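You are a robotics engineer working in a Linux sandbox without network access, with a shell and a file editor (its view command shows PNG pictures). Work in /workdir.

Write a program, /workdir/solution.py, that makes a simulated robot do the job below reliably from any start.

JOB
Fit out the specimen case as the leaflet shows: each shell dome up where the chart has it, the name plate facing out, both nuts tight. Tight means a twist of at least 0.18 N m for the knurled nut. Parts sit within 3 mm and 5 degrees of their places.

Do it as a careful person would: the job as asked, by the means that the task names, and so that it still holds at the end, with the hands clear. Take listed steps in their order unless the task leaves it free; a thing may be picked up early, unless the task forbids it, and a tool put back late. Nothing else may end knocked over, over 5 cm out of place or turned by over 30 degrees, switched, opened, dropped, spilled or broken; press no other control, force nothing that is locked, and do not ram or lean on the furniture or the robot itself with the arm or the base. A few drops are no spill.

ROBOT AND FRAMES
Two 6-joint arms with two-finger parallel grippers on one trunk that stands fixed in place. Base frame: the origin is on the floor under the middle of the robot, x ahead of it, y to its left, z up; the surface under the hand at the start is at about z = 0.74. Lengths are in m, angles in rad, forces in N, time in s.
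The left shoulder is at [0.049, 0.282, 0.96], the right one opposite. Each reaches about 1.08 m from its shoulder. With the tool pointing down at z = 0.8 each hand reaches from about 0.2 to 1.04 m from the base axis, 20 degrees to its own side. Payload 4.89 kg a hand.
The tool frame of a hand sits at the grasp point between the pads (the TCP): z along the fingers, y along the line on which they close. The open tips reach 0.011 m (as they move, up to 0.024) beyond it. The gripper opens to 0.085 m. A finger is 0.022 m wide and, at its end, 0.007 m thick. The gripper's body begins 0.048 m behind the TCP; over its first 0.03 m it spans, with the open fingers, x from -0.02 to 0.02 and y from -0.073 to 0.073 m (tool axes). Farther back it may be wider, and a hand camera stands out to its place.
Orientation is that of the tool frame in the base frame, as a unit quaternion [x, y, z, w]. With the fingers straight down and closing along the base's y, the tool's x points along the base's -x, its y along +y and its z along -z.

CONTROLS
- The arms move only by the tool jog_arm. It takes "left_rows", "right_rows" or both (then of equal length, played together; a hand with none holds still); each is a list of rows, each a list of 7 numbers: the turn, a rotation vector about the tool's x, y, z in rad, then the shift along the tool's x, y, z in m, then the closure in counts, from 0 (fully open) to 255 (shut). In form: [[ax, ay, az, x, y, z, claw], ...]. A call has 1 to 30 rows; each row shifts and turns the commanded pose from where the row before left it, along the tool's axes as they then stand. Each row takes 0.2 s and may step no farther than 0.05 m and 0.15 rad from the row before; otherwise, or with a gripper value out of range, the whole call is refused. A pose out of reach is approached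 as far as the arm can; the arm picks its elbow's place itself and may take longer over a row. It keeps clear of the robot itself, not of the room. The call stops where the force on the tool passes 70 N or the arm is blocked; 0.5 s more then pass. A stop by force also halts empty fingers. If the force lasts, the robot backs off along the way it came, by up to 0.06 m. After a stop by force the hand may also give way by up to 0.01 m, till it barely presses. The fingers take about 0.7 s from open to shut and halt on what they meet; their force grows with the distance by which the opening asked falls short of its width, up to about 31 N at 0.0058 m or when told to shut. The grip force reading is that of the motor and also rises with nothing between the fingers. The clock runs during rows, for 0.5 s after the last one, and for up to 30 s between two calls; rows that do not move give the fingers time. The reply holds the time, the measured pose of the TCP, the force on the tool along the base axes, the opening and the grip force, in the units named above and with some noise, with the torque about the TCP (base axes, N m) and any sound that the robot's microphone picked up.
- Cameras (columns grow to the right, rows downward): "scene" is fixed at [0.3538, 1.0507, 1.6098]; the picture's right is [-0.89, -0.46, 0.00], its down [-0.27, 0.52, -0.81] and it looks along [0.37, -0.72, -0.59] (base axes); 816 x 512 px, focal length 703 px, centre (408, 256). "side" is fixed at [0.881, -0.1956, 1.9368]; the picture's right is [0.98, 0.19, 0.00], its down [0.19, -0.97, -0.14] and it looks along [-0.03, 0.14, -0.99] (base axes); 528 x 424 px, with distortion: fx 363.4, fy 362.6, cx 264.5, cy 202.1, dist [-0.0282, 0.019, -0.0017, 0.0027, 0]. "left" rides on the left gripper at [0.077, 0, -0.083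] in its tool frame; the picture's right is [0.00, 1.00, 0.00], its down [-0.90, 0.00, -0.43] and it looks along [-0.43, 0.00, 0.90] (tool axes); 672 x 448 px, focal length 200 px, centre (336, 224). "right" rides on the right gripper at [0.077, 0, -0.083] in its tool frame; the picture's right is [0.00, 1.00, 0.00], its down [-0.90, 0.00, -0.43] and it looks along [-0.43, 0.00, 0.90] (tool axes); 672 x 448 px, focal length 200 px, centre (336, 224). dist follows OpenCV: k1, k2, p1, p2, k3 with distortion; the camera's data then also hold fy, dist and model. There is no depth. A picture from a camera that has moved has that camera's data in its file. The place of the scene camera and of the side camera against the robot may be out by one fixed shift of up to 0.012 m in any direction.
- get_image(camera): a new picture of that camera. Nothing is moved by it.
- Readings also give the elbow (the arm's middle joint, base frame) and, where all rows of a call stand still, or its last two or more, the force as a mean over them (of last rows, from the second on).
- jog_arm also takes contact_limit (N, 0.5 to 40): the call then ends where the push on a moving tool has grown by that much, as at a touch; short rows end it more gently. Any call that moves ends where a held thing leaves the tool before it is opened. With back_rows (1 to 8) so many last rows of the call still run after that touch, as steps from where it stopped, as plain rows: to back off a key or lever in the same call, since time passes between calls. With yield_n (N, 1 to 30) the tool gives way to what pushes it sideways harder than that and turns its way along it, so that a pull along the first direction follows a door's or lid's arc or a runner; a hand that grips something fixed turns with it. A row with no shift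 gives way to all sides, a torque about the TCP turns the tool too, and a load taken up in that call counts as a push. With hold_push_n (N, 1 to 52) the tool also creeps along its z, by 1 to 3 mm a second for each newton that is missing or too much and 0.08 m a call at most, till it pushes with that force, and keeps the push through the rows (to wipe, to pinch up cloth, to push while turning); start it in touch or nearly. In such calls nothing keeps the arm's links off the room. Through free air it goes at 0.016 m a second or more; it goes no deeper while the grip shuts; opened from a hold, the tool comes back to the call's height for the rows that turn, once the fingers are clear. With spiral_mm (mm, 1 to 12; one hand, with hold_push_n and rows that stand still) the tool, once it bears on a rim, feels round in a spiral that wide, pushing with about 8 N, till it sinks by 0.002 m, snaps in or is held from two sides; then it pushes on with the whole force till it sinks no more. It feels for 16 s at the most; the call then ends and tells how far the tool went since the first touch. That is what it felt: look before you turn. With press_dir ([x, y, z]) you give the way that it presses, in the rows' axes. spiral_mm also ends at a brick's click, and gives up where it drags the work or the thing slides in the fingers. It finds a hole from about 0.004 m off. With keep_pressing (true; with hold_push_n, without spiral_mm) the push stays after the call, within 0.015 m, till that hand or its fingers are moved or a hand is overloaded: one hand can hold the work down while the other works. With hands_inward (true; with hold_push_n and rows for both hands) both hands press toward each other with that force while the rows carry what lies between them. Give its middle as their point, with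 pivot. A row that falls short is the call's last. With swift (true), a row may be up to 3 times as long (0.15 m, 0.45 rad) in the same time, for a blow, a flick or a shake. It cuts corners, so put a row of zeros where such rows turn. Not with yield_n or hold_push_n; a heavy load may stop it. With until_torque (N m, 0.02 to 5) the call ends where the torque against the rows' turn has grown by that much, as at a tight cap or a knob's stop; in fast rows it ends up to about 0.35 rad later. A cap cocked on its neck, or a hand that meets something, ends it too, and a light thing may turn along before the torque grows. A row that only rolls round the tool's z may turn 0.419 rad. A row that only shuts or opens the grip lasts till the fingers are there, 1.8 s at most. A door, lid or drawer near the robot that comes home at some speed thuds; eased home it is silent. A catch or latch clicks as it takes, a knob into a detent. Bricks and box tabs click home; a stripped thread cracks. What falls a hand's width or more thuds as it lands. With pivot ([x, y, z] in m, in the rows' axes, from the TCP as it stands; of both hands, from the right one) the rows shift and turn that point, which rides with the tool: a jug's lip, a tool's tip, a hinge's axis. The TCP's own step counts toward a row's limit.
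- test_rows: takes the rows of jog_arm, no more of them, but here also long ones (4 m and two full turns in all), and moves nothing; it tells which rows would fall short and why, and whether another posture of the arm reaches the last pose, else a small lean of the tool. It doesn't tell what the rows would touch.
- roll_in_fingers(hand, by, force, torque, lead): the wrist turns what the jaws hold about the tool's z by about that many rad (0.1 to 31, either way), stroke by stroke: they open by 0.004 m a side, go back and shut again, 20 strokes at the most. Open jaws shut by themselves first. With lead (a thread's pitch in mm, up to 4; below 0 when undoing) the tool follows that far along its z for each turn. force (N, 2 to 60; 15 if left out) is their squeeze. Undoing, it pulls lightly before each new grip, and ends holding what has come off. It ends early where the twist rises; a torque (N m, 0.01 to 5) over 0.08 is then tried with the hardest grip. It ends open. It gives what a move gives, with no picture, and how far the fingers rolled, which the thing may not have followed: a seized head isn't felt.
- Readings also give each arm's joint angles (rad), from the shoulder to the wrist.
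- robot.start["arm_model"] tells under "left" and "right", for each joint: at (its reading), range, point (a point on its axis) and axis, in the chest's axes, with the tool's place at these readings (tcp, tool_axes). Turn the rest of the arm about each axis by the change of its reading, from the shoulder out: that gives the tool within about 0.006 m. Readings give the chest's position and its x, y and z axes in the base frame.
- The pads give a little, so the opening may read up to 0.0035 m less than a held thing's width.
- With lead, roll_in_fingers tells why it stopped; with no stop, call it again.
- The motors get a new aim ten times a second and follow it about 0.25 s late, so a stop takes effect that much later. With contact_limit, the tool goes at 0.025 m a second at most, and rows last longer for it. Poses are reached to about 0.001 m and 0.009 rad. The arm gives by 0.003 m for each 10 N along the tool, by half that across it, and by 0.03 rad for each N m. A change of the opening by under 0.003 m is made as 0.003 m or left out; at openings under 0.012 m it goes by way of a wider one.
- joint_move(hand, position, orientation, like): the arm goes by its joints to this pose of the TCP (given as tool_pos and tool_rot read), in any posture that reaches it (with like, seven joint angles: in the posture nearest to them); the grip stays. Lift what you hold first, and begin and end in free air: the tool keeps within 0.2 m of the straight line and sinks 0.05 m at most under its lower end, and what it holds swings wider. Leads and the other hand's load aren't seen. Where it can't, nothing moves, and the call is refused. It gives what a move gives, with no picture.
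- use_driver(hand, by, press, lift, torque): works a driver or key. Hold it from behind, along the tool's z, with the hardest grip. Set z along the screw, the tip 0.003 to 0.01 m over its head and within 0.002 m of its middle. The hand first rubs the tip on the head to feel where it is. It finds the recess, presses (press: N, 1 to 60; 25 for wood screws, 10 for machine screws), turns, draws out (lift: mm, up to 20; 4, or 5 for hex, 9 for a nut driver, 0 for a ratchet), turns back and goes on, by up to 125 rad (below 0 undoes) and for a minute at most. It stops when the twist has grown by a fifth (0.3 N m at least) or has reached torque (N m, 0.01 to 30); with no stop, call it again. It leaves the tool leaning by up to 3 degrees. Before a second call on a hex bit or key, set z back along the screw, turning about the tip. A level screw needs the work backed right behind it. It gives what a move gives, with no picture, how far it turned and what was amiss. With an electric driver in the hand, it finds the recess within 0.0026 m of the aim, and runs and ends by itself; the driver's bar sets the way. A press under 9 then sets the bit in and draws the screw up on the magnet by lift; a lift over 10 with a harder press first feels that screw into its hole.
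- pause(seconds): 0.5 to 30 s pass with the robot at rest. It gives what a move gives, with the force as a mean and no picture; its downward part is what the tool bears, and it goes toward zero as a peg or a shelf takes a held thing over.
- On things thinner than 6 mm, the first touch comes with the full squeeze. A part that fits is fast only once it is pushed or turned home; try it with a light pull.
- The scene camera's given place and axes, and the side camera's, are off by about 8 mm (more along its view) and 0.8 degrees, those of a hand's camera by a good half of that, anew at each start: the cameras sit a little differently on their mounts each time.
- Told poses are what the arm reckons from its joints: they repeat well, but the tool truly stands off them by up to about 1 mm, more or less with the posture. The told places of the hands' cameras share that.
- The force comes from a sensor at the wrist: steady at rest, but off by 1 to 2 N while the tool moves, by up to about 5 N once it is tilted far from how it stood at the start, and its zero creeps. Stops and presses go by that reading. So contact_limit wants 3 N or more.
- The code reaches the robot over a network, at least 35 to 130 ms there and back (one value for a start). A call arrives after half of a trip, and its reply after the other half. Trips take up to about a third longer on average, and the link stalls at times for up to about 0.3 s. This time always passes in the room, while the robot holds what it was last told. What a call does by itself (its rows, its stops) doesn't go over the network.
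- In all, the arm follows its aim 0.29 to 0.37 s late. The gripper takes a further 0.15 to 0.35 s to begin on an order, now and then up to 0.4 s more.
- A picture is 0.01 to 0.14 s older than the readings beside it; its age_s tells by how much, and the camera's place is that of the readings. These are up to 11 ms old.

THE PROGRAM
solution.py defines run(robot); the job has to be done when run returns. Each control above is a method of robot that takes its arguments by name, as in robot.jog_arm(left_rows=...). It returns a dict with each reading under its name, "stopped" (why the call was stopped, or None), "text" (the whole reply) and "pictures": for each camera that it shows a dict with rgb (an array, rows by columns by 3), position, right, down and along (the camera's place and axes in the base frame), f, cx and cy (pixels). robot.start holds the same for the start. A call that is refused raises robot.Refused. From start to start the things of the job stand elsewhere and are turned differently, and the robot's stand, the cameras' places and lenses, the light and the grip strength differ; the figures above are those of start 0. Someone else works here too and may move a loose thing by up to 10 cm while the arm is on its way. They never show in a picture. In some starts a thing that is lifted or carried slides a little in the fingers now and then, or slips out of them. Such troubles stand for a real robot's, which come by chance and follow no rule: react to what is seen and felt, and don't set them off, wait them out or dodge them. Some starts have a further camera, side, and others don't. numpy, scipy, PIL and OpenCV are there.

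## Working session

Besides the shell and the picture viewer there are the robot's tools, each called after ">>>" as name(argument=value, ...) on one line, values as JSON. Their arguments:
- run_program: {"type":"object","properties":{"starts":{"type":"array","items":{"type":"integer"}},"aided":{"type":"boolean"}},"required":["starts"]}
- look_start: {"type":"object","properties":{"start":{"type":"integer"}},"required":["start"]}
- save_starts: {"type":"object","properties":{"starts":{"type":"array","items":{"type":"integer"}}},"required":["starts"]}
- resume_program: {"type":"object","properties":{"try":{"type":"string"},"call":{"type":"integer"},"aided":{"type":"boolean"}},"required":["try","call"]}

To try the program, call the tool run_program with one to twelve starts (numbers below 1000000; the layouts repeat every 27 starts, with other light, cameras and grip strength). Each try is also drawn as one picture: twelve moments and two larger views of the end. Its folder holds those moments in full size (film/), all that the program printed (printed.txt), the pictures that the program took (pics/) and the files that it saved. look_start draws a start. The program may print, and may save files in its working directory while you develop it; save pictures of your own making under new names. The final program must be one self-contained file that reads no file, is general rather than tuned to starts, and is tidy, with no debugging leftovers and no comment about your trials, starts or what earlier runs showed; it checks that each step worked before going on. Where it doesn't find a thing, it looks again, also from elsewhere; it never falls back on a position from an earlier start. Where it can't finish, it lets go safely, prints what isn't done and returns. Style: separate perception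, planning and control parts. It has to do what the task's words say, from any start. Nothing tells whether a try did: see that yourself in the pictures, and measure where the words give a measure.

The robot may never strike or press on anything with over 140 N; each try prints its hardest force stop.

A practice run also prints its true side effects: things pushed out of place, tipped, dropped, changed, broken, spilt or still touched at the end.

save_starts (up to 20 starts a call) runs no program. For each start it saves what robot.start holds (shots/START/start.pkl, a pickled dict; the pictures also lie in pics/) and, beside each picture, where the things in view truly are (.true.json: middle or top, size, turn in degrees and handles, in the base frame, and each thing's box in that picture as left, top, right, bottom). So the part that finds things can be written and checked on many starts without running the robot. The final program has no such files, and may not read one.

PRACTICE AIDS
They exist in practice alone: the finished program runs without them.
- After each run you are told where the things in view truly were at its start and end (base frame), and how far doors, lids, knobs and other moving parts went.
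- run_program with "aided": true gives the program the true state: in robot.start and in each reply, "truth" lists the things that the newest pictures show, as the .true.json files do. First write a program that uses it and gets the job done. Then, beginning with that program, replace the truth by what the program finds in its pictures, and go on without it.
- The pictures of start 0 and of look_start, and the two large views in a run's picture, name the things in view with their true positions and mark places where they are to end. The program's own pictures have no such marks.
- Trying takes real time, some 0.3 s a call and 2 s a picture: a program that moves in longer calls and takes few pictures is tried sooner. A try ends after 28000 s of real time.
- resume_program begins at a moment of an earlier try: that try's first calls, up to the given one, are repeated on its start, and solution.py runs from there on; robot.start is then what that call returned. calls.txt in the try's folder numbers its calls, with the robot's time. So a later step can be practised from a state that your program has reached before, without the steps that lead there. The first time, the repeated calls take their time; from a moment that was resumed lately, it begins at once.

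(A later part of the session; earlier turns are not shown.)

```bash
cd /workdir/dev; cat src/g_job.py | head -330
```

```text
# ======================================================================================
# The job
# ======================================================================================

NEAR_TABLE = np.array([0.02, 0.02, 0.001, 0.003, 0.003, 0.1])
LID_IN_FINGERS = np.array([0.003, 0.003, 0.003, 0.03, 0.02, 0.03])
STRIP_IN_FINGERS = np.array([0, 0.001, 0, 0, 0, 0.01])
LID_SLIDES = steps_within((0, 6 * MM, 6 * MM, 6 * DEG, 0, 9 * DEG), (1, 7, 7, 9, 1, 37))


class Job:
    def __init__(self, robot):
        self.left, self.right = Hand(robot, "left"), Hand(robot, "right")
        self.case = self.case_start = self.work = self.lid = self.rack = None
        self.strips, self.in_rack, self.seated = [], [], []
        self.pieces, self.on_studs = {}, {}

    # ---- Shared steps

    def park(self, hand):
        pose = tool_pose(0.56, 0.5 * SIDES[hand.side], 0.98)
        if distance(hand.aim, pose) > 0.01:
            hand.opening = OPEN
            hand.travel(pose)

    def take_turn(self, hand):
        """Gets the other hand out of the way."""
        self.park(self.left if hand is self.right else self.right)
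        return hand

    def look_from(self, hand, pose):
        hand.opening = OPEN
        hand.travel(pulled_in(hand.side, pose))
        return hand.look()

    def refit(self, body, view, others=()):
        """Finds the case or the lid again, near where it was or farther off."""
        start, body.freedom = body.pose, NEAR_TABLE
        pattern, name = (CASE_PATTERN, "case") if body is self.case else (LID_PATTERN, "lid")
        for radius in (0, 0.33):
            if radius:
                yaws = yaw_of(start) + np.arange(-20, 20.1, 1.5) * DEG
                body.pose, _ = slide_pattern(pattern, [view], Grid.around(start, radius, 2 * MM), yaws,
                                             ground=start[2, 3])
            fit([body, *others], [view], (6, 4, 2.5, 1.5, 1.5))
            note("refit", name, radius, ps(body.pose), body.support, body.seen, "moved", distance(start, body.pose) / MM)
            if body.seen > 40 and body.support > (0.45 if distance(start, body.pose) < 3 * MM else 0.72):
                body.pose = at_height(levelled(body.pose), start[2, 3])
                return
        body.pose = start
        raise Trouble(f"the {name} is not where it was")

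    def obstacles(self, but=None):
        return ([Body(CASE_BULK, self.case.pose), Body(LID_BULK, self.lid.pose), Body(RACK_BULK, self.rack)]
                + [body for piece, body in self.pieces.items() if piece is not but])

    def in_case(self, pose):
        return clearance(pose[None, :3, 3], self.obstacles()[:1])[0] == 0

    def on_ground(self, pose):
        """The level pose on what lies below this one."""
        under = [clearance(pose[None, :3, 3], [body])[0] == 0 for body in self.obstacles()[:3]]
        heights = np.array([TABLE + CASE_FLOOR, self.lid.pose[2, 3] + GLASS_TOP, TABLE + RACK_TOP])
        return at_height(levelled(pose), heights[under].max(initial=TABLE))

    # ---- Getting to know the table

    def find_case(self):
        for x, y in ((0.82, -0.08), (0.74, -0.2), (0.8, 0.06), (0.8, -0.35)):
            view = self.look_from(self.right, tool_pose(x, y, 0.98))
            pose, score = find_pattern(CASE_PATTERN, [view], -90 * DEG)
            note("search", ps(pose), score)
            if score > 0.5:
                return pose, view
        raise Trouble("the case wasn't found")

    def calibrated(self, views, rough):
        case = calibrate(views, rough)
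        note("camera", ms(views[0].camera), case.support, ps(case.pose))
        if case.support < 0.75:
            raise Trouble("a camera could not be calibrated")
        return case

    def survey(self):
        self.take_turn(self.right)
        rough, first = self.find_case()
        x, y = rough[:2, 3]
        stations = ((-0.11, -0.32, 0.97, 0), (-0.12, -0.05, 0.89, 0), (-0.13, -0.06, 0.92, -80), (-0.13, 0.02, 0.92, 80))
        views = [first] + [self.look_from(self.right, tool_pose(x + dx, y + dy, z, yaw * DEG))
                           for dx, dy, z, yaw in stations]
        self.case = self.calibrated(views, rough)
        if not holder_shows(views, self.case.pose):
            self.case.pose = self.case.pose @ flat(0, 0, np.pi)

        self.lid = Body(LID, find_pattern(LID_PATTERN, views[:1], -90 * DEG, [self.case])[0], ON_TABLE)
        self.refit(self.lid, views[0])
        self.case_start, self.work = self.case.pose, self.lid.pose
        self.rack, score = find_pattern(RACK_PATTERN, views[:3], 0, [self.case])
        note("case", ps(self.case.pose), "rack", ps(self.rack), score)
        if score < 0.5:
            raise Trouble("the rack wasn't found")
        self.strips = ([Body(LONG_DIVIDER, self.rack @ RACK_LONG, ON_TABLE / 5)]
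                       + [Body(SHORT_DIVIDER, self.rack @ pose, ON_TABLE / 5) for pose in RACK_SHORTS]
                       + [Body(PLATE, self.rack @ RACK_PLATE, ON_TABLE / 5)])
        self.in_rack = list(self.strips)
        fit(self.in_rack, views[:2], (2.5, 2, 1.5))

        self.take_turn(self.left)
        stations = ((-0.12, 0.12, 0.9, 0), (-0.14, 0.12, 0.92, -80), (-0.14, 0.14, 0.92, 70), (-0.11, 0.26, 0.96, 0))
        self.calibrated([self.look_from(self.left, tool_pose(x + dx, y + dy, z, yaw * DEG))
                         for dx, dy, z, yaw in stations], self.case.pose)

    # ---- The lid and the case change places, so that the hands can work upright on the case

    def grip_knob(self, target):
        """Grips the lid such that the hand can bring it to the target."""
        hand = self.take_turn(self.right)
        height = 0.19 + self.lid.pose[2, 3] - TABLE
        self.refit(self.lid, self.look_from(hand, look_pose("right", self.lid.pose, height)))
        grip = first_in_reach("right", knob_grips(), [self.lid.pose, target], 0.05)
        if grip is None:
            raise Trouble("the lid is out of reach")
        hand.opening = 0.04
        hand.travel(raised(self.lid.pose @ grip, 0.025), CLEAR_Z + 0.02)
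        if hand.touch(self.lid.pose @ grip) > 4 * MM:
            raise Trouble("the fingers met the lid from above")
        hand.grasp(self.lid, 19 * MM, 26 * MM)
        return hand

    def see_case_from_left(self):
        self.refit(self.case, self.look_from(self.left, look_pose("left", shifted(self.case.pose, (0, 0.1, 0)), 0.2)))

    def drag_case(self, target):
        hand, start = self.left, squared(self.case.pose)
        grip = first_in_reach("left", wall_grips(), [start, target], 0.03)
        if grip is None:
            raise Trouble("the case is out of reach")
        hand.opening = 0.03
        hand.travel(raised(start @ grip, 0.03))
        if hand.touch(start @ grip) < 3 * MM:
            hand.grasp(self.case, 7 * MM, 15 * MM)
            hand.move(target @ grip, step=0.01, contact_limit=12)
            hand.set_opening(0.03)
            self.case.pose = at_height(levelled(self.case.pose), TABLE)
        hand.rise(0.04)

    def bring_case_near(self):
        hand = self.grip_knob(squared(self.case_start))
        aside = hand.tool_at(shifted(self.work, (0.02, -0.22, 0.066)))
        hand.carry(aside)
        for attempt in range(4):
            self.see_case_from_left()
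            if distance(self.case.pose, self.work) < 0.015:
                break
            if attempt == 3:
                raise Trouble("the case could not be drawn near")
            self.drag_case(self.work)
        self.park(self.left)
        parking = lid_parking(self.case_start, self.case.pose)
        note("work", ps(self.work), "case", ps(self.case.pose), "parking", ps(parking))
        hand.carry(raised(hand.tool_at(parking), 0.008))
        hand.touch(raised(hand.tool_at(parking), -0.004), 3)
        hand.set_opening(0.04)
        hand.rise(0.03)
        self.lid.pose = parking

    def recalibrate(self, hand):
        """Sharpens the calibration with pictures from close by."""
        self.take_turn(hand)
        side = SIDES[hand.side]
        stations = ((0.08 * side, 0.2, 0), (0.04 * side, 0.16, -85 * side), (-0.06 * side, 0.17, 0), (0, 0.16, 85 * side))
        views = [self.look_from(hand, look_pose(hand.side, shifted(self.case.pose, (0, dy, 0)), height, yaw * DEG))
                 for dy, height, yaw in stations]
        self.refit(self.case, views[0])
        case = Body(CASE, self.case.pose, ON_TABLE)
        fit([case], views, (3, 2, 1.5, 1.5), remount=True)
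        note("camera", ms(hand.camera), case.support, ps(case.pose))
        self.case.pose = (case if case.support > 0.75 else self.calibrated(views, self.case.pose)).pose

    # ---- Dividers and name plate

    def grip_strip(self, hand, strip, grip):
        """Takes a standing strip by its faces."""
        tool = first_in_reach(hand.side, swayed(grip), [strip.pose], 0.03)
        if tool is None:
            raise Trouble("a part is out of reach")
        hand.opening = 0.018
        hand.travel(raised(strip.pose @ tool, 0.022))
        if hand.touch(strip.pose @ tool, step=0.004) > 2 * MM:
            raise Trouble("the fingers met a part from above")
        hand.grasp(strip, 2.5 * MM, 6.5 * MM)
        hand.load_is_at(hand.pose @ inverse(grip))

    def take_strip(self, strip, grip):
        hand = self.take_turn(self.right)
        if strip not in self.in_rack:
            note(self.diagnose(strip))
            raise Trouble("a part has left the rack")
        view = self.look_from(hand, look_pose("right", strip.pose @ flat(-0.03, 0), 0.175, tool_yaw(strip.pose @ grip)))
        fit(self.in_rack, [view], (3, 2, 1.5, 1.5))
        note("rack fit", ps(strip.pose), strip.support)
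        if strip.support < 0.55:
            raise Trouble("a part is not in its place in the rack")
        self.grip_strip(hand, strip, grip)
        self.in_rack.remove(strip)
        hand.rise(0.015, 0.008)
        return hand

    def line_up(self, hand, seat, tolerance, landmark=None):
        """Corrects the hand until a picture shows its load in line with the seat, a pose in the case."""
        for _ in range(4):
            hand.check_hold()
            part, view = hand.load, hand.look()
            part.pose = view.tool @ hand.in_hand
            if part is self.lid:
                hunt(part, view, LID_SLIDES, KNOB_MIDDLE)
            self.refit(self.case, view, [part, *self.seated])
            if landmark:
                part.pose = part.pose @ flat(end_shift(view, part, landmark, 12 * MM) or 0, 0)
            hand.in_hand, place = inverse(view.tool) @ part.pose, self.case.pose @ seat
            off = inverse(place) @ part.pose
            note("part", ps(off), part.support, part.seen, "grip", ps(inverse(hand.in_hand)), "tilt", turn_vector(off[:3, :3])[:2] / DEG)
            if abs(off[:2, 3]).max() < tolerance and abs(yaw_of(off)) < tolerance / 0.12:
                return
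            hand.go(at_height(place, 0) @ inverse(at_height(levelled(part.pose), 0)) @ view.tool)

    def rest_on_walls(self, hand, force):
        """Presses the strip that the hand holds on the walls below, which sets it level in the fingers."""
        if not hand.touch(raised(hand.aim, -0.022), force):
            raise Trouble("a part didn't come to rest on the walls")
        hand.load_is_at(at_height(levelled(hand.pose @ hand.in_hand), TABLE + CASE_TOP))

    def seat_divider(self, hand, seat, landmark):
        """Rubs a divider into its slots."""
        rim, beside = CASE_TOP - CASE_FLOOR, seat @ flat(0, 9 * MM)
        hand.carry(raised(hand.tool_at(self.case.pose @ beside), rim + 0.012))
        divider = hand.load
        divider.freedom = STRIP_IN_FINGERS
        self.line_up(hand, beside, 1.5 * MM, landmark)
        self.rest_on_walls(hand, 6)
        above = raised(hand.tool_at(self.case.pose @ seat), rim + 0.004)
        hand.go(raised(hand.aim, 0.004), above, step=0.005)
        self.line_up(hand, seat, 0.7 * MM, landmark)
        hand.rise(-0.0055, 0.003)
        for _ in range(3):
            hand.go(*spiral(hand.aim, 2.2 * MM, 3 * MM))
            hand.touch(at_height(hand.aim, above[2, 3] - rim - 0.008), 8, 0.004)
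            hand.check_hold()
            note("left", (divider.pose[2, 3] - TABLE - CASE_FLOOR) / MM, "grip", ps(inverse(self.case.pose @ seat) @ hand.pose))
            if divider.pose[2, 3] < TABLE + CASE_FLOOR + 4 * MM:
                hand.set_opening(0.016)
                hand.rise(0.04)
                self.seated.append(Body(divider.shape, self.case.pose @ seat))
                return
        raise Trouble("a divider didn't go down into its slots")

    def fit_long(self):
        seat = inverse(self.case.pose) @ squared(self.case.pose @ SEAT_LONG, 90 * DEG)
        self.seat_divider(self.take_strip(self.strips[0], grip_at(0, 0, 9 * MM, 0, 0, 5 * MM)), seat, -94 * MM)

    def fit_short(self, number):
        seat = sorted(SEAT_SHORTS, key=lambda seat: -(self.case.pose @ seat)[1, 3])[number]
        seat = inverse(self.case.pose) @ squared(self.case.pose @ seat, 0)
        hand = self.take_strip(self.strips[1 + number], grip_at(17 * MM, 0, 9 * MM, 0, 0, 5 * MM))
        self.seat_divider(hand, seat, -72.5 * MM)

    def insert_plate(self, hand):
        """One corner goes down the wall into the holder and on to its end; the other follows, and the plate drops."""
        on_wall = flat(0, -76 * MM, 0, CASE_TOP + 0.012)
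        hand.carry(hand.tool_at(self.case.pose @ on_wall))
        self.refit(self.case, hand.look(), self.seated)
        hand.go(hand.tool_at(self.case.pose @ on_wall))
        self.rest_on_walls(hand, 8)

        def corner_at(x, y, z, lean=6 * DEG):
            return hand.tool_at(self.case.pose @ plate_by_corner(x * MM, y * MM, z * MM, lean))

        hand.go(raised(hand.aim, 0.003), corner_at(24.5, -85, 41), corner_at(24.5, -85, 28), step=0.005)
        hand.go(corner_at(24.5, -80.2, 28), step=0.002)
        short = hand.touch(corner_at(24.5, -80.2, 21.5), 6, 0.0015)
        note("corner in", short / MM)
        if short > 1.5 * MM:
            hand.go(corner_at(24.5, -85, 28), corner_at(24.5, -85, 45), step=0.005)
            return False
        short = hand.touch(corner_at(36, -80.2, 21.5), 3, 0.001)
        end = 36.7 - short / MM
        note("end", end)
        hand.go(corner_at(end, -80.5, 21.5, 0), step=0.001)
        hand.touch(corner_at(end, -80.8, 14, 0), 4, 0.001)
        hand.check_hold()
        note("plate", ps(inverse(self.case.pose @ SEAT_PLATE) @ hand.load.pose))
        hand.rise(0.001)
        hand.set_opening(0.015)
        return True

    def fit_plate(self):
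        plate = self.strips[5]
        hand = self.take_strip(plate, grip_at(0, 0, PLATE_HEIGHT - 7 * MM, 0, 0, 4 * MM))
        for _ in range(4):
            if not self.insert_plate(hand):
                continue
            probe = self.case.pose @ SEAT_PLATE @ grip_at(0, 9 * MM, PLATE_HEIGHT, 0, 0, 0.015)
            hand.go(raised(hand.aim, 0.018), raised(probe, 0.022))
            proud = hand.touch(raised(probe, -0.004), 5) - 4 * MM
            hand.rise(0.03)
            note("proud", proud / MM)
            if proud < -3 * MM:
                raise Trouble("the name plate is not in its holder")
            if proud < 2.5 * MM:
                return
            plate.pose = raised(self.case.pose @ SEAT_PLATE, proud)
            self.grip_strip(hand, plate, grip_at(0, 0, max(31 * MM - proud, 21 * MM), 0, 0, 4 * MM))
        raise Trouble("the name plate didn't go into its holder")

    # ---- Shells and nuts

    def loose(self, pieces):
        return [piece for piece in pieces if piece not in self.pieces or not self.in_case(self.pieces[piece].pose)]

    def survey_shells(self):
        hand, y = self.take_turn(self.left), self.case.pose[1, 3]
        stations = ((0.88, 0.2, 0.92), (0.86, 0.45, 0.95), (0.74, 0.36, 0.92))
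        views = [self.look_from(hand, tool_pose(x, y + dy, z)) for x, dy, z in stations]
        for name, (pose, score) in find_shells(views, self.loose(SHELLS.values()), self.obstacles()[:3]).items():
            note("found", name, ps(pose), score)
            self.pieces[SHELLS[name]] = Body(SHELLS[name].bulk, pose)

    def survey_nuts(self):
        hand, y = self.take_turn(self.right), self.rack[1, 3]
        stations = ((0.74, -0.1, 0.93), (0.88, -0.28, 0.95), (0.74, -0.3, 0.93))
```

```bash
cd /workdir/dev; cat src/g_job.py | tail -n +331; cat src/z_debug.py
```

```text
        views = [self.look_from(hand, tool_pose(x, y + dy, z)) for x, dy, z in stations]
        for nut, pose in zip(self.loose(NUTS), find_nuts(views, self.obstacles()[:3])):
            note("found", nut.name, ps(pose))
            self.pieces[nut] = Body(nut.bulk, pose)

    def place_of(self, piece):
        if piece not in self.pieces:
            self.survey_nuts() if piece in NUTS else self.survey_shells()
        if piece not in self.pieces:
            raise Trouble(f"the {piece.name} wasn't found")
        return self.on_ground(self.pieces[piece].pose)

    def sight(self, hand, piece):
        """Finds a piece exactly, from straight above."""
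        for _ in range(4):
            rough = self.place_of(piece)
            lean = least_lean(hand.side, rough)
            view = self.look_from(hand, look_pose(hand.side, rough, 0.165 + 0.03 * (lean > 0), 0, lean))
            blank = []
            if piece not in NUTS:
                blank = [self.case, *self.seated]
                if self.in_case(rough):
                    self.refit(self.case, view, self.seated)
            for radius in (0.02, 0.11):
                pose, score = locate_piece(view, piece, rough, radius, blank)
                note("sight", piece.name, radius, ps(pose), score, "in case", ps(inverse(self.case.pose) @ pose), self.true(piece, pose))
                if score > (0.42 if self.in_case(pose) else 0.5):
                    break
            else:
                break
            self.pieces[piece].pose = self.on_ground(pose)
            if distance(pose, rough) < 0.012:
                return
        del self.pieces[piece]
        raise Trouble(f"the {piece.name} is not where it was")

    def feel_down(self, hand, pinch, height):
        """Lowers the open fingers round a piece. Returns how high over the ground they met something."""
        hand.opening = pinch.opening
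        tool = raised(pinch.tool, tip_reach(pinch.opening) - tip_reach(pinch.width))
        hand.travel(raised(tool, height))
        short = hand.touch(raised(tool, -0.004), 3) - 0.004
        note("down", "width", pinch.width / MM, "opening", pinch.opening / MM, "room", pinch.room / MM, "high", short / MM, "yaw", tool_yaw(tool) / DEG)
        return short

    def pick_up(self, hand, piece, pinch):
        hand.rise(max(tip_reach(pinch.width) - tip_reach(pinch.opening), 0) + 0.0004)
        self.pieces[piece].pose = pinch.settled
        hand.grasp(self.pieces[piece], 0.6 * piece.width * MM, OPEN)
        note("gap", hand.gap / MM)

    def take_piece(self, hand, piece):
        pinch = table_pinch(hand.side, piece, self.pieces[piece].pose, self.obstacles(piece))
        if self.feel_down(hand, pinch, 0.03) > 0.005:
            self.pieces = {known: body for known, body in self.pieces.items() if self.in_case(body.pose)}
            raise Trouble(f"the fingers met something beside the {piece.name}")
        self.pick_up(hand, piece, pinch)

    def take_from_cell(self, hand, shell):
        """Takes a shell, or, where a finger finds no room beside it, pushes it toward the middle of its cell."""
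        pose = self.pieces[shell].pose
        cell = self.case.pose @ nearest_cell(inverse(self.case.pose) @ pose)
        pinch = cell_pinch(shell, pose, cell)
        if self.feel_down(hand, pinch, 0.036) < 0.0025:
            self.pick_up(hand, shell, pinch)
            return
        hand.rise(0.0004)
        hand.set_opening(np.clip(pinch.opening - 2 * distance(pose, pinch.settled), 0.013, pinch.opening - 0.004))
        hand.set_opening(pinch.opening)
        hand.rise(0.035)

    def put_down(self, hand, pose, height=0.0):
        """Lowers the load until it bears, or to that height, and lets go."""
        short = hand.touch(raised(pose, height or -0.004), 3)
        note("put", short / MM, hand.gap / MM)
        hand.check_hold()
        hand.set_opening(hand.gap + 0.0045)
        hand.rise(0.035, 0.01)

    def set_aside(self, hand, piece, other):
        """Puts the piece that a hand holds where the other hand, which may be the same, can take it upright."""
        start = hand.load.pose
        spot = free_spot({hand.side, other.side}, start, self.obstacles(piece))
        pose = shifted(hand.pose, spot[:3, 3] - start[:3, 3])
        hand.carry(raised(pose, 0.012))
        self.put_down(hand, pose)

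    def rake(self, hand, piece, start, end):
        """Draws a far piece over the table toward the robot."""
        hand.opening = RAKE_GAP
        hand.travel(raised(start, 0.03))
        short = hand.touch(raised(start, -0.004), 3)
        note("rake", short / MM, ps(start), ps(end))
        if short > 0.008:
            raise Trouble(f"the fingers met something behind the {piece.name}")
        hand.rise(0.0012)
        way = end[:3, 3] - start[:3, 3]
        short = hand.touch(shifted(hand.aim, way), 6, 0.005)
        self.pieces[piece].pose = shifted(self.pieces[piece].pose, way * (1 - (short + 0.006) / np.linalg.norm(way)))
        hand.go(shifted(hand.aim, -0.012 * way / np.linalg.norm(way)), step=0.005)

    def hands_for(self, start, place):
        """The hand that takes a piece where it lies, and the hand that puts it in its place."""
        hands = (self.left, self.right)
        costs = {(taker, putter): least_lean(taker.side, start) + 9 * least_lean(putter.side, place)
                 + 0.01 * (taker is not putter) + 0.001 * (taker.aim[2, 3] > 0.97) for taker in hands for putter in hands}
        return min(costs, key=costs.get)

    def fetch(self, piece, place):
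        """Sees to it that a piece lies in the case, or where a hand that reaches the place can take it upright."""
        for _ in range(5):
            hand, putter = self.hands_for(self.place_of(piece), place)
            self.sight(self.take_turn(hand), piece)
            pose = self.pieces[piece].pose
            far = least_lean(hand.side, pose) > 0
            if self.in_case(pose) or hand is putter and not far:
                return hand, putter
            lane = far and rake_way(hand.side, piece, pose, self.obstacles(piece))
            if lane:
                self.rake(hand, piece, *lane)
            else:
                self.take_piece(hand, piece)
                self.set_aside(hand, piece, putter)
        raise Trouble(f"the {piece.name} could not be brought within reach")

    def put_in_cell(self, hand, shell):
        seat = cell_seat(shell.name)
        diagonals = yaw_of(self.case.pose) + np.array([DIAGONAL, -DIAGONAL])
        yaw = (tool_yaw(hand.tool_at(self.case.pose @ seat)) + shell.skew * DEG if shell.oblong
               else min(diagonals, key=lambda diagonal: abs(wrap(diagonal, np.pi) - tool_yaw(hand.aim))))
        before = self.case.pose
        hand.carry(raised(tool_for(before @ seat, hand.in_hand, yaw), CARRY_Z - TABLE - CASE_FLOOR))
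        self.refit(self.case, hand.look(), self.seated)
        goal = tool_for(self.case.pose @ seat, hand.in_hand, yaw + yaw_of(inverse(before) @ self.case.pose))
        hand.carry(raised(goal, 0.034))
        self.put_down(hand, goal, release_height(shell))

    def place_shell(self, shell):
        seat = cell_seat(shell.name)
        for _ in range(8):
            hand, putter = self.fetch(shell, self.case.pose @ seat)
            if in_place(shell, self.pieces[shell].pose, self.case.pose @ seat):
                return
            if self.in_case(self.pieces[shell].pose):
                self.take_from_cell(hand, shell)
            else:
                self.take_piece(hand, shell)
            if not hand.load:
                continue
            if hand is putter and not (shell.oblong and hand.gap > (shell.width + 1.5) * MM):
                self.put_in_cell(hand, shell)
            else:
                self.set_aside(hand, shell, putter)
        raise Trouble(f"the {shell.name} didn't come to its place")

    # ---- Lid and nuts

    def fit_lid(self):
        seat = inverse(self.case.pose) @ squared(self.case.pose @ SEAT_LID)
        hand = self.grip_knob(self.case.pose @ seat)
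        hand.go(pulled_in("right", raised(hand.aim, 0.02)), step=0.01)
        self.lid.freedom = LID_IN_FINGERS
        for radius in (2.2 * MM, 3 * MM, 3 * MM):
            hand.carry(raised(hand.tool_at(self.case.pose @ seat), STUD_TOP - CASE_TOP + 0.006))
            self.line_up(hand, seat, 0.7 * MM)
            hand.touch(raised(hand.aim, TABLE + STUD_TOP - 0.0015 - self.lid.pose[2, 3]), 3, 0.001)
            hand.go(*spiral(hand.aim, radius, 3 * MM))
            hand.touch(raised(hand.aim, -0.02), 8)
            hand.check_hold()
            note("lid", ps(inverse(self.case.pose @ seat) @ self.lid.pose))
            if self.lid.pose[2, 3] < TABLE + CASE_TOP + 2.5 * MM:
                hand.set_opening(0.04)
                hand.rise(0.03)
                self.lid.pose = self.case.pose @ seat
                return
        raise Trouble("the lid didn't go down over the studs")

    def follow_lid(self, view):
        """Finds the shut case by its lid."""
        before = self.lid.pose
        self.refit(self.lid, view)
        self.case.pose = self.lid.pose @ inverse(before) @ self.case.pose

    def nut_seat(self, nut):
        return sorted(SEAT_NUTS, key=lambda seat: -(self.case.pose @ seat)[1, 3])[NUTS.index(nut)]

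    def start_nut(self, nut):
        """Sets a nut on its stud, and keeps hold of it."""
        seat = self.nut_seat(nut)
        hand, _ = self.fetch(nut, self.case.pose @ seat)
        self.take_piece(hand, nut)
        above = at_height(seat, STUD_TOP + 0.006)
        hand.carry(tool_for(self.case.pose @ above, hand.in_hand, 0))
        self.follow_lid(hand.look())
        hand.go(tool_for(self.case.pose @ above, hand.in_hand, 0))
        hand.touch(raised(hand.aim, -0.015), 3, 0.001)
        for radius in (2 * MM, 3.5 * MM, 5 * MM, None):
            hand.check_hold()
            note("nut", ps(inverse(self.case.pose @ seat) @ hand.load.pose))
            if hand.load.pose[2, 3] < TABLE + STUD_TOP - 3.5 * MM:
                return hand
            if radius:
                hand.go(*spiral(hand.aim, radius, 1.5 * MM))
                hand.touch(raised(hand.aim, -0.009), 3, 0.001)
        raise Trouble("a nut didn't go onto its stud")

    def regrip_nut(self, nut):
        seat = self.nut_seat(nut)
        hand = self.take_turn(self.hands_for(self.case.pose @ seat, self.case.pose @ seat)[1])
        self.follow_lid(self.look_from(hand, look_pose(hand.side, self.case.pose @ seat, 0.2)))
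        self.pieces[nut].pose = raised(self.case.pose @ seat, self.on_studs[nut])
        grip = flat(*self.pieces[nut].pose[:2, 3], 0, self.pieces[nut].pose[2, 3]) @ grip_at(0, 0, 2 * MM, 0, 0, 0.026)
        hand.opening = 0.038
        hand.travel(raised(grip, 0.025))
        hand.touch(grip)
        hand.grasp(self.pieces[nut], 20 * MM, 30 * MM)
        return hand

    def fit_nut(self, nut):
        hand = self.regrip_nut(nut) if nut in self.on_studs else self.start_nut(nut)
        self.on_studs[nut], torque = 0.0, nut_torque(hand.squeeze)
        tight = any(hand.screw(31, 1.0, torque) for _ in range(4))
        hand.unwind()
        if torque < MOST_TORQUE:
            hand.set_opening(0)
            hand.move(hand.aim @ flat(0, 0, 0.3), step=0.005, until_torque=MOST_TORQUE)
            hand.set_opening(0.036)
        probe = self.case.pose @ self.nut_seat(nut) @ grip_at(0, 0, NUT_HEIGHT, -yaw_of(self.case.pose), 0, 0.015)
        hand.rise(0.025)
        hand.set_opening(0.015)
        proud = self.on_studs[nut] = hand.touch(raised(probe, -0.006), 3) - 6 * MM
        hand.rise(0.03)
        note("proud", proud / MM, tight)
        if proud < -4 * MM:
            del self.on_studs[nut], self.pieces[nut]
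            raise Trouble("a nut is not on its stud")
        if proud > 2.5 * MM or not tight:
            raise Trouble("a nut is not tight on the lid")

    def return_case(self):
        target = squared(self.case_start @ SEAT_LID)
        hand = self.grip_knob(target)
        before = self.lid.pose
        hand.move(hand.tool_at(target), step=0.005, contact_limit=15)
        hand.set_opening(0.04)
        hand.rise(0.03)
        self.lid.pose = at_height(levelled(self.lid.pose), target[2, 3])
        self.case.pose = self.lid.pose @ inverse(before) @ self.case.pose

    # ---- The whole job

    def let_go(self):
        """Sets down what a hand still holds, and draws both hands back."""
        for hand in (self.left, self.right):
            if hand.opening == 0:
                hand.set_opening(0)
            if hand.pinching:
                hand.touch(raised(hand.aim, -0.08), 3)
                hand.set_opening(hand.gap + 0.006)
            hand.move(pulled_in(hand.side, at_height(hand.aim, max(CLEAR_Z, hand.aim[2, 3]))))

    def keep_trying(self, name, step, *arguments):
        for _ in range(4):
            try:
                step(*arguments)
                note(self.checkpoint(name))
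                return True
            except Trouble as trouble:
                print(f"{name}: {trouble}")
                self.let_go()
        return False

    def steps(self):
        yield "finding the things", self.survey
        yield "bringing the case within reach", self.bring_case_near
        for hand in (self.left, self.right):
            yield f"calibrating the {hand.side} camera", self.recalibrate, hand
        yield "long divider", self.fit_long
        for number in range(4):
            yield f"short divider {number + 1}", self.fit_short, number
        for shell in sorted(SHELLS.values(), key=lambda shell: (self.case.pose @ cell_seat(shell.name))[1, 3]):
            yield shell.name, self.place_shell, shell
        yield "name plate", self.fit_plate
        yield "lid", self.fit_lid
        for nut in NUTS:
            yield nut.name, self.fit_nut, nut
        yield "putting the case back", self.return_case
import pickle,os,traceback
def ps(p): return '(%.1f %.1f %.1f yaw %.2f)'%(*(p[:3,3]*1000),yaw_of(p)/DEG)
def ms(c):
    d=inverse(CAMERA_MOUNT)@c.mount;return np.round(np.r_[d[:3,3],turn_vector(d[:3,:3])]*1000,1)
class Spy:
    def __init__(s,r): s.r=r;s.start=r.start;s.Refused=r.Refused;s.n=CALL0;s.truth=None;s.log=open('log.txt','w')
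    def __getattr__(s,name):
        def f(**kw):
            o=getattr(s.r,name)(**kw);s.n+=1
            if o.get('pictures'): s.truth=o.get('truth')
            side='left' if 'left_rows' in kw or kw.get('hand')=='left' else 'right'
            if name not in('get_image','test_rows'):
                print(s.n,name,side,len(kw.get(side+'_rows',[])),{k:v for k,v in kw.items() if 'rows' not in k},'t',o['time'],o[side+'_tool_pos'],o[side+'_tool_rot'],'F',o[side+'_ft_force'],'M',o[side+'_moment'],'gap',o[side+'_finger_gap'],o[side+'_finger_force'],o['stopped'],'|',' '.join(l for l in o['text'].split('\n') if not l.startswith(('left_','right_','chest','time'))),file=s.log,flush=True)
            else: print(s.n,name,kw.get('camera'),file=s.log,flush=True)
            return o
        return f
_print=print
def fmt(x):
    if isinstance(x,(float,np.floating)): return '%.2f'%x
    if isinstance(x,np.ndarray): return str(np.round(x,2))
    return str(x)
def note(*a):
    if a and a[0] is not None: _print('   #',*map(fmt,a),file=SPY[0].log,flush=True)
def print(*a,**k):
    if 'file' not in k and SPY: _print('   #!',*a,file=SPY[0].log,flush=True);a=(SPY[0].n,)+a
    _print(*a,**k)
SPY=[]
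_look=Hand.look
def _look2(self):
    v=_look(self);v.n=SPY[0].n
    pickle.dump(dict(rgb=v.rgb.astype(np.uint8),tool=v.tool,mount=v.camera.mount,gap=self.gap,side=self.side,truth=SPY[0].truth),open('v%04d.pkl'%v.n,'wb'));return v
Hand.look=_look2
def dump(job):
    bodies=[]
    def d(o):
        if isinstance(o,Body):
            if not any(o is b for b in bodies): bodies.append(o)
            return ('Body',([k for k,v in globals().items() if v is o.shape]+[o.shape.boxes])[0],o.pose,o.freedom,[o is b for b in bodies].index(True))
        if isinstance(o,Hand): return ('Hand',o.aim,o.opening,o.camera.mount)
        if isinstance(o,list): return ('list',[d(x) for x in o])
        if isinstance(o,dict): return ('dict',{getattr(k,'name',k):d(x) for k,x in o.items()})
        if isinstance(o,Piece): return ('piece',o.name)
        return ('raw',o)
    return {k:d(v) for k,v in vars(job).items()}
BODIES={}
def undump(d,old=None):
    P={**SHELLS,**{n.name:n for n in NUTS}}
    if d[0]=='Body': return BODIES.setdefault(d[4],Body(globals()[d[1]] if isinstance(d[1],str) else Shape(np.zeros((0,3)),np.zeros((0,3)),d[1]),d[2],d[3]))
    if d[0]=='Hand': old.aim,old.opening,old.camera.mount=d[1:];return old
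    if d[0]=='list': return [undump(x) for x in d[1]]
    if d[0]=='dict': return {P.get(k,k):undump(x) for k,x in d[1].items()}
    if d[0]=='piece': return P[d[1]]
    return d[1]
def _cp(job,name):
    pickle.dump((SPY[0].n,dump(job)),open('state_%s.pkl'%name.replace(' ','_'),'wb'));note('DONE',name)
Job.checkpoint=_cp
def _diag(job,strip):
    if getattr(job,'diag',None)!=id(strip):
        job.diag=id(strip);p=job.right.pose
        for dx,dy,yaw in ((0,0,0),(0,.08,-60),(0,-.08,60)): job.look_from(job.right,look_pose('right',shifted(p,(dx,dy,0)),.22,yaw*DEG))
Job.diagnose=_diag
def _true(job,piece,pose):
    for t in SPY[0].truth or []:
        if t['name']==piece.name:
            P=flat(*t['centre'][:2],t['yaw']*DEG,t['foot_top_z'][0]);return 'TRUE '+ps(inverse(job.case.pose)@P)+' tilt %s'%t['tilt']
    return ''
Job.true=_true
def final(job,name='final'):
    import json
    o=SPY[0].get_image(camera='scene');json.dump(o.get('truth'),open(name+'.json','w'))
def run(robot):
    SPY.clear();BODIES.clear();SPY.append(Spy(robot));job=Job(SPY[0])
    if STATE:
        import base64
        for k,d in pickle.loads(base64.b64decode(STATE)).items(): setattr(job,k,undump(d,getattr(job,k,None)))
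    try:
        for st in STAGES:
            if '\n' in st: exec(st,dict(globals(),job=job,self=job,R=job.right,L=job.left));continue
            first,last=st.replace('_',' ').split(':');on=not first
            for name,*rest in job.steps():
                on=on or name==first
                if on and not job.keep_trying(name,*rest):
                    print('FAILED',name)
                    if name[:4] in('find','brin','cali') or name=='lid': break
                if name=='name plate': job.park(job.right);final(job,'open')
                if name==last: break
        for h in (job.left,job.right): job.park(h)
        final(job)
    except Exception: print(traceback.format_exc()[-700:])
```

```bash
cd /workdir/dev; cat src/c_see.py
```

```text
# ======================================================================================
# Perception
# ======================================================================================

CAMERA_AXES = np.array([[0, 1, 0], [-0.9026, 0, -0.4304], [-0.4304, 0, 0.9026]]).T
CAMERA_MOUNT = rigid(Rotation.from_matrix(CAMERA_AXES).as_matrix(), (0.0769, 0, -0.0832))

FINGER_HALF_WIDTH = 11 * MM

# Standard deviations that tell a fit what may change: three shifts, then three turns.
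ON_TABLE = np.array([0.02, 0.02, 0, 0, 0, 0.1])
ROUND_ON_TABLE = np.array([0.02, 0.02, 0, 0, 0, 0])
MOUNT_ERROR = np.array([0.005, 0.005, 0.005, 0.012, 0.012, 0.012])


def tip_reach(gap):
    """How far the fingertips stand beyond the TCP at an opening."""
    return np.interp(gap / MM, (0, 18, 28, 45, 65, 85), (23.7, 24.1, 23.3, 21.7, 17.4, 10.5)) * MM


class Camera:
    """A hand camera: its pose in the tool frame, which calibration corrects."""

    def __init__(self):
        self.mount = CAMERA_MOUNT.copy()


class View:
    """One picture of a hand camera, with the pose of the tool that took it."""

    def __init__(self, picture, camera, tcp, gap):
        axes = Rotation.from_matrix(np.array([picture[k] for k in ("right", "down", "along")]).T)
        self.tool = rigid(axes.as_matrix() @ CAMERA_MOUNT[:3, :3].T, tcp)
        self.camera = camera
        self.rgb = np.asarray(picture["rgb"], np.float32)
        self.focal, self.centre = picture["f"], np.array([picture["cx"], picture["cy"]])
        self.clear = self._clear_of_gripper(gap)

    @property
    def pose(self):
        return self.tool @ self.camera.mount

    def project(self, points, pose=None):
        local = apply(inverse(self.pose if pose is None else pose), points)
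        return local[..., :2] / np.maximum(local[..., 2:], 1e-3) * self.focal + self.centre

    def sees(self, pixels):
        size = np.array(self.clear.shape[::-1]) - 1
        column, row = np.moveaxis(np.clip(np.round(pixels), 0, size).astype(int), -1, 0)
        return self.clear[row, column]

    def sample(self, pixels, image=None):
        pixels = np.clip(pixels, -9, 9999).astype(np.float32)
        return cv2.remap(self.rgb if image is None else image, pixels[..., 0], pixels[..., 1],
                         cv2.INTER_CUBIC, borderMode=cv2.BORDER_REPLICATE)

    def _clear_of_gripper(self, gap):
        """The pixels that show the room: the gripper is what is black and joins the lower border."""
        dark = cv2.blur(self.rgb.max(axis=2), (3, 3)) < 48
        tip_row = self.project((FINGER_HALF_WIDTH, 0, tip_reach(gap)), self.camera.mount)[1]
        dark[:int(tip_row)] = False
        labels, _ = ndimage.label(ndimage.binary_opening(dark, np.ones((3, 3))))
        hidden = np.isin(labels, labels[-3][labels[-3] > 0]).astype(np.uint8)
        for side in (1, -1):
            corners = [(x, side * (gap / 2 + y), tip_reach(gap) - z)
                       for x in (-0.0115, 0.0115) for y in (-0.001, 0.009) for z in (0, 0.045)]
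            outline = cv2.convexHull(self.project(corners, self.camera.mount).astype(np.int32))
            cv2.fillConvexPoly(hidden, outline, 1)
        clear = cv2.dilate(hidden, np.ones((9, 9))) == 0
        clear[:4], clear[-4:], clear[:, :4], clear[:, -4:] = False, False, False, False
        return clear

    def table_colour(self):
        """The commonest colour on the table, as logarithms."""
        grid = Grid((0.62, -0.62), (1.02, 0.62), 8 * MM)
        pixels = self.project(grid.points(TABLE))
        colours = np.log(np.maximum(self.sample(pixels)[self.sees(pixels)], 0) + 8)
        colour = np.median(colours, axis=0)
        for _ in range(3):
            tint = colours - colour
            off = np.ptp(tint, axis=1) + 0.3 * abs(tint.mean(axis=1))
            colour = np.median(colours[off <= np.quantile(off, 0.4)], axis=0)
        return colour


class Grid:
    """A level raster: rows run along y and columns along x."""

    def __init__(self, low, high, step):
        self.low, self.step = np.array(low, float), step
        self.xs, self.ys = (np.arange(a, b, step) for a, b in zip(low, high))

    @classmethod
    def around(cls, pose, half, step):
        return cls(pose[:2, 3] - half, pose[:2, 3] + half + step / 2, step)

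    def points(self, z):
        x, y = np.meshgrid(self.xs, self.ys)
        return np.dstack([x, y, np.full_like(x, z)])

    def place(self, row, column):
        return self.low + self.step * np.array([column, row])


def top_down(view, grid, z):
    """The picture laid on a level plane: colours as logarithms against the table's, and where it is valid."""
    pixels = view.project(grid.points(z))
    colours = np.log(np.maximum(view.sample(pixels), 0) + 8) - view.table_colour()
    return colours.astype(np.float32), view.sees(pixels)


def redness(colours):
    return colours[..., 0] - colours[..., 1]


def yellowness(colours):
    return (colours[..., 0] + colours[..., 1]) / 2 - colours[..., 2]


def edge_field(colours, valid):
    """Edges as complex numbers: twice their direction as the angle, and a strength that saturates."""
    smooth = cv2.GaussianBlur(colours, (0, 0), 0.7)
    slope = cv2.Sobel(smooth, -1, 1, 0) + 1j * cv2.Sobel(smooth, -1, 0, 1)
    doubled = -(slope ** 2).sum(axis=2)
    return doubled / (abs(doubled) + 0.25) * ndimage.binary_erosion(valid, iterations=2)


# ---- Finding things roughly: a pattern of edges and colour is slid over the top-down picture.


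@dataclass
class Pattern:
    height: float
    edges: list
    tint: object
    tinted: list
    plain: list
    tint_weight: float = 0.5


def box_points(x0, x1, y0, y1):
    x, y = np.meshgrid(np.arange(x0, x1 + 0.1, 2.0), np.arange(y0, y1 + 0.1, 2.0))
    return np.c_[x.ravel(), y.ravel()] * MM


def top_edges(shape, pose, height):
    points = apply(pose, shape.points)
    on_top = (abs(points[:, 2] - height) < 4 * MM) & (abs(shape.tangents[:, 2]) < 0.5)
    return np.c_[points[on_top, :2], (shape.tangents @ pose[:3, :3].T)[on_top, :2]]


CASE_PATTERN = Pattern(
    CASE_TOP, [top_edges(CASE, np.eye(4), CASE_TOP)], redness,
    [box_points(-182, 182, y, y + 8) for y in (-78, 70)] + [box_points(x, x + 20, -70, 70) for x in (-182, 162)],
    [box_points(-120, 120, -30, 30)])
LID_PATTERN = Pattern(
    8 * MM, [top_edges(LID, np.eye(4), 8 * MM)], redness,
    [box_points(-180, 180, y, y + 6) for y in (-75.5, 69.5)],
    [box_points(-180, 180, y, y + 4) for y in (-88, -61, 57, 84)]
    + [box_points(x, x + 20, y, y + 6) for x in (-206, 186) for y in (-75.5, 69.5)])
RACK_PATTERN = Pattern(
    34 * MM, [top_edges(LONG_DIVIDER, RACK_LONG, 34 * MM)]
    + [top_edges(SHORT_DIVIDER, pose, 34 * MM) for pose in RACK_SHORTS], yellowness,
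    [box_points(-160, 160, -2, 2), box_points(-70, 110, -150, -20)],
    [box_points(-170, -130, -170, -50), box_points(-100, 130, -240, -205)])


def stamp(points, weights, yaw, step):
    """Weighted points, turned by the yaw, as a kernel."""
    cells = points @ turn(yaw * UP)[:2, :2].T / step
    half = int(abs(cells).max()) + 3
    kernel = np.zeros((2 * half + 1, 2 * half + 1), np.float32)
    column, row = (np.round(cells).astype(int) + half).T
    np.add.at(kernel, (row, column), weights)
    return cv2.GaussianBlur(kernel, (0, 0), 0.8)


def slide_pattern(pattern, views, grid, yaws, blank=(), ground=TABLE):
    """The pose in which the pattern matches best, and how well (about 1 for a clear match)."""
    edges, tint, count = 0, 0, 1e-6
    for view in views:
        colours, valid = top_down(view, grid, ground + pattern.height)
        points = grid.points(ground + pattern.height).reshape(-1, 3)
        valid &= ~hidden_behind(points, view.pose[:3, 3], blank, -3 * MM).reshape(valid.shape)
        edges = edges + edge_field(colours, valid)
        tint = tint + np.clip(pattern.tint(colours) / 0.3, 0, 1) * valid
        count = count + valid
    layers = [(layer / count).astype(np.float32) for layer in (edges.real, edges.imag, tint)]
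    outline, tinted, plain = (np.vstack(part) for part in (pattern.edges, pattern.tinted, pattern.plain))
    patches = np.vstack([tinted, plain])
    signs = np.r_[np.full(len(tinted), 1 / len(tinted)), np.full(len(plain), -1 / len(plain))]
    best = (-np.inf, None)
    for yaw in yaws:
        doubled = 2 * (np.arctan2(outline[:, 3], outline[:, 2]) + yaw)
        kernels = [stamp(outline[:, :2], part(doubled) / len(outline), yaw, grid.step) for part in (np.cos, np.sin)]
        kernels.append(stamp(patches, pattern.tint_weight * signs, yaw, grid.step))
        score = sum(cv2.filter2D(layer, -1, kernel, borderType=cv2.BORDER_CONSTANT)
                    for layer, kernel in zip(layers, kernels))
        cell = np.unravel_index(score.argmax(), score.shape)
        if score[cell] > best[0]:
            best = (float(score[cell]), flat(*grid.place(*cell), yaw, ground))
    return best[1], best[0]


def find_pattern(pattern, views, yaw, blank=()):
    """Searches the whole table for a thing that is turned by about that yaw."""
    table = Grid((0.5, -0.8), (1.15, 0.6), 4 * MM)
    pose, _ = slide_pattern(pattern, views, table, yaw + np.arange(-36, 37, 2) * DEG, blank)
    near = Grid.around(pose, 0.27, 1.5 * MM)
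    return slide_pattern(pattern, views, near, yaw_of(pose) + np.arange(-2, 2.1, 0.5) * DEG, blank)


# ---- Finding things exactly: their edges are fitted to the edges in the pictures.


@dataclass(eq=False)
class Body:
    """A shape at a pose; `freedom` holds how far a fit may move it, in its own frame."""
    shape: Shape
    pose: np.ndarray
    freedom: np.ndarray = field(default_factory=lambda: np.zeros(6))
    support: float = 0.0
    seen: int = 0


def hidden_behind(points, eye, bodies, inset=0.4 * MM):
    hidden = np.zeros(len(points), bool)
    for body in bodies:
        local = apply(inverse(body.pose), points)
        ray = apply(inverse(body.pose), eye) - local + 1e-12
        for low, high in body.shape.boxes:
            first, second = (low + inset - local) / ray, (high - inset - local) / ray
            enter, leave = np.minimum(first, second).max(axis=1), np.maximum(first, second).min(axis=1)
            hidden |= (enter < leave) & (leave > 0) & (enter < 1)
    return hidden


def measure_edges(view, body, bodies, reach):
    """For each visible edge point: its index, the edge found across it, the normal and a weight."""
    points = apply(body.pose, body.shape.points)
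    pixels = view.project(points)
    along = view.project(points + body.shape.tangents @ body.pose[:3, :3].T * 1e-4) - pixels
    along /= np.linalg.norm(along, axis=1, keepdims=True) + 1e-12
    index = np.flatnonzero(view.sees(pixels) & ~hidden_behind(points, view.pose[:3, 3], bodies))
    if not len(index):
        return index, np.zeros((0, 2)), np.zeros((0, 2)), np.zeros(0)
    pixels, along = pixels[index], along[index]
    normal = np.c_[-along[:, 1], along[:, 0]]
    offsets = np.arange(-reach - 1, reach + 1.01, 0.25)
    profile = sum(view.sample(pixels[:, None] + offsets[:, None] * normal[:, None] + k * along[:, None])
                  for k in (-1, 0, 1)) / 3
    change = profile[:, 6:] - profile[:, :-6]
    strength, offsets = np.linalg.norm(change, axis=2), offsets[4:-4]
    before, middle, after = strength[:, :-2], strength[:, 1:-1], strength[:, 2:]
    merit = np.sqrt(middle) * (middle >= before) * (middle > after) * np.exp(-0.5 * (offsets / reach) ** 2)
    pick = (np.arange(len(index)), merit.argmax(axis=1))
    before, middle, after = before[pick], middle[pick], after[pick]
    offset = offsets[pick[1]] + 0.125 * (before - after) / np.minimum(before - 2 * middle + after, -1e-6)
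    weight = np.clip(middle / 50, 0, 1) * (middle > 8) * (merit[pick] > 0)
    brighter = np.where(change[:, 1:-1][pick].sum(axis=1) > 0, 1, -1)
    return index, pixels + np.clip(offset, -reach, reach)[:, None] * normal, normal * brighter[:, None], weight


def solve_robustly(misfit, weights, size, scale):
    """Gauss-Newton with a Cauchy loss; the unknowns are scaled so that each has a prior of 0 +- 1."""
    unknowns = np.zeros(size)
    for _ in range(2):
        errors = misfit(unknowns)
        slopes = np.column_stack([(misfit(unknowns + 1e-3 * unit) - errors) / 1e-3 for unit in np.eye(size)])
        step = np.zeros(size)
        for _ in range(8):
            trust = weights / (1 + ((errors + slopes @ step) / scale) ** 2) / 0.5 ** 2
            step = -np.linalg.solve(slopes.T * trust @ slopes + np.eye(size), slopes.T * trust @ errors + unknowns)
        unknowns = unknowns + step
    return unknowns


def fit(bodies, views, reaches=(4, 2.5, 1.5, 1.5), remount=False):
    """Moves the free bodies (and, with remount, the views' camera) until their edges match the pictures."""
    free = [body for body in bodies if body.freedom.any()]
    scales = np.concatenate([body.freedom for body in free] + [MOUNT_ERROR * remount, [0.2]])
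    used = np.flatnonzero(scales)

    def unpack(unknowns):
        steps = np.zeros(len(scales))
        steps[used] = unknowns * scales[used]
        poses = [body.pose @ nudge(steps[6 * k:6 * k + 6]) for k, body in enumerate(free)]
        return poses, nudge(steps[-7:-1]), steps[-1]

    for reach in reaches:
        found = [(k, view, *measure_edges(view, body, bodies, reach)) for k, body in enumerate(free) for view in views]

        def misfits(unknowns):
            poses, correction, bloom = unpack(unknowns)
            return [((view.project(apply(poses[k], free[k].shape.points[index]), view.pose @ correction) - edge)
                     * normal).sum(axis=1) + bloom for k, view, index, edge, normal, _ in found]

        weights = np.concatenate([entry[-1] for entry in found])
        unknowns = solve_robustly(lambda u: np.concatenate(misfits(u)), weights, len(used), reach / 4)
        errors = misfits(unknowns)
        poses, correction, _ = unpack(unknowns)
        for k, body in enumerate(free):
            matched = np.concatenate([(abs(error) < 0.7) & (entry[-1] > 0)
                                      for error, entry in zip(errors, found) if entry[0] == k])
            body.pose, body.seen, body.support = poses[k], len(matched), matched.sum() / max(len(matched), 1)
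        if remount:
            views[0].camera.mount = views[0].camera.mount @ correction


def hunt(body, view, steps, centre):
    """Fits a body that may have slid: the likeliest of the steps, about that centre in its own frame, are tried."""
    edges = edge_field(np.log(view.rgb + 8), view.clear)
    edges = cv2.GaussianBlur(np.dstack([edges.real, edges.imag]).astype(np.float32), (0, 0), 1.2)
    points = apply(body.pose, body.shape.points)
    along = view.project(points + body.shape.tangents @ body.pose[:3, :3].T * 1e-4) - view.project(points)
    doubled = 2 * np.arctan2(along[:, 1], along[:, 0])
    turns = Rotation.from_rotvec(steps[:, 3:]).as_matrix()
    moved = (body.shape.points - centre) @ turns.transpose(0, 2, 1) + centre + steps[:, None, :3]
    pixels = view.project(apply(body.pose, moved))
    merit = (view.sample(pixels, edges) * np.c_[np.cos(doubled), np.sin(doubled)]).sum(axis=(1, 2))
    pivot, trials = rigid(position=centre), [Body(body.shape, body.pose, body.freedom)]
    for _ in range(8):
        best = merit.argmax()
        trials.append(Body(body.shape, body.pose @ pivot @ nudge(steps[best]) @ inverse(pivot), body.freedom))
        merit[np.median(abs(pixels - pixels[best]).sum(axis=2), axis=1) < 2] = -np.inf
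    for trial in trials:
        fit([trial], [view], (4, 2.5, 1.5, 1.5))
    best = max(trials, key=lambda trial: trial.support)
    body.pose, body.support, body.seen = best.pose, best.support, best.seen


def steps_within(spans, counts):
    """All steps on a raster: three shifts and three turns, each to either side by its span."""
    axes = [np.linspace(-span, span, count) if count > 1 else [0] for span, count in zip(spans, counts)]
    return np.stack(np.meshgrid(*axes), axis=-1).reshape(-1, 6)


def end_shift(view, strip, start, limit):
    """How far along its length a strip lies from its pose, by where its top face, lit or shaded, should start."""
    top, step = strip.shape.boxes[0, 1, 2], 0.1 * MM
    along = np.arange(-limit - 30 * step, limit + 60 * step, step)
    points = np.stack([np.c_[start + along, np.full((len(along), 2), (y, top))] for y in (-MM, 0, MM)])
    colours = view.sample(view.project(apply(strip.pose, points))).mean(axis=0)
    for k in range(len(along) - 60, 30, -1):
        face, near = colours[k + 25:k + 55].mean(axis=0), colours[k - 10:k + 25]
        shade = np.clip(near @ face / (face @ face), 0.8, 1.1)
        foreign = np.linalg.norm(near - shade[:, None] * face, axis=1)
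        if foreign[10] > 0.08 * np.linalg.norm(face):
            return along[k - 10 + np.flatnonzero(foreign > foreign.max() / 2)[-1]]
    return None


def case_in_one_view(view, rough):
    """The case as a camera that is not calibrated shows it, or None."""
    near, yaws = Grid.around(rough, 0.25, 2 * MM), yaw_of(rough) + np.arange(-3, 3.1, 1) * DEG
    best = None
    for lift in (0, -5, 5, -10, 10):
        pose, _ = slide_pattern(CASE_PATTERN, [view], near, yaws, ground=TABLE + lift * MM)
        case = Body(CASE, pose, np.array([0.01, 0.01, 0.005, 0.015, 0.015, 0.03]))
        fit([case], [view], (5, 4, 3, 2, 1.5))
        if distance(case.pose, rough) < 0.05 and case.support > (best.support if best else 0.78):
            best = case
        if best and best.support > 0.85:
            break
    return best


def calibrate(views, rough):
    """Corrects the views' camera against the case, whose rough pose is given. Returns the fitted case."""
    camera, case, targets = views[0].camera, Body(CASE, rough, ON_TABLE), {}

    def misfit(unknowns):
        pose, mount = rough @ nudge(unknowns[:6] * ON_TABLE), CAMERA_MOUNT @ nudge(unknowns[6:] * MOUNT_ERROR)
        return np.concatenate([(view.project(apply(pose, points), view.tool @ mount) - pixels).ravel()
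                               for view, (points, pixels) in targets.items()])

    for view in views + views:
        alone = view not in targets and case_in_one_view(view, case.pose)
        if alone:
            pixels = view.project(apply(alone.pose, CASE.points))
            targets[view] = CASE.points[view.sees(pixels)], pixels[view.sees(pixels)]
            unknowns = solve_robustly(misfit, 0.01, 12, 3.0)
            case.pose = rough @ nudge(unknowns[:6] * ON_TABLE)
            camera.mount = CAMERA_MOUNT @ nudge(unknowns[6:] * MOUNT_ERROR)
    if targets:
        fit([case], views, (3, 2, 1.5, 1.5), remount=True)
    return case
```

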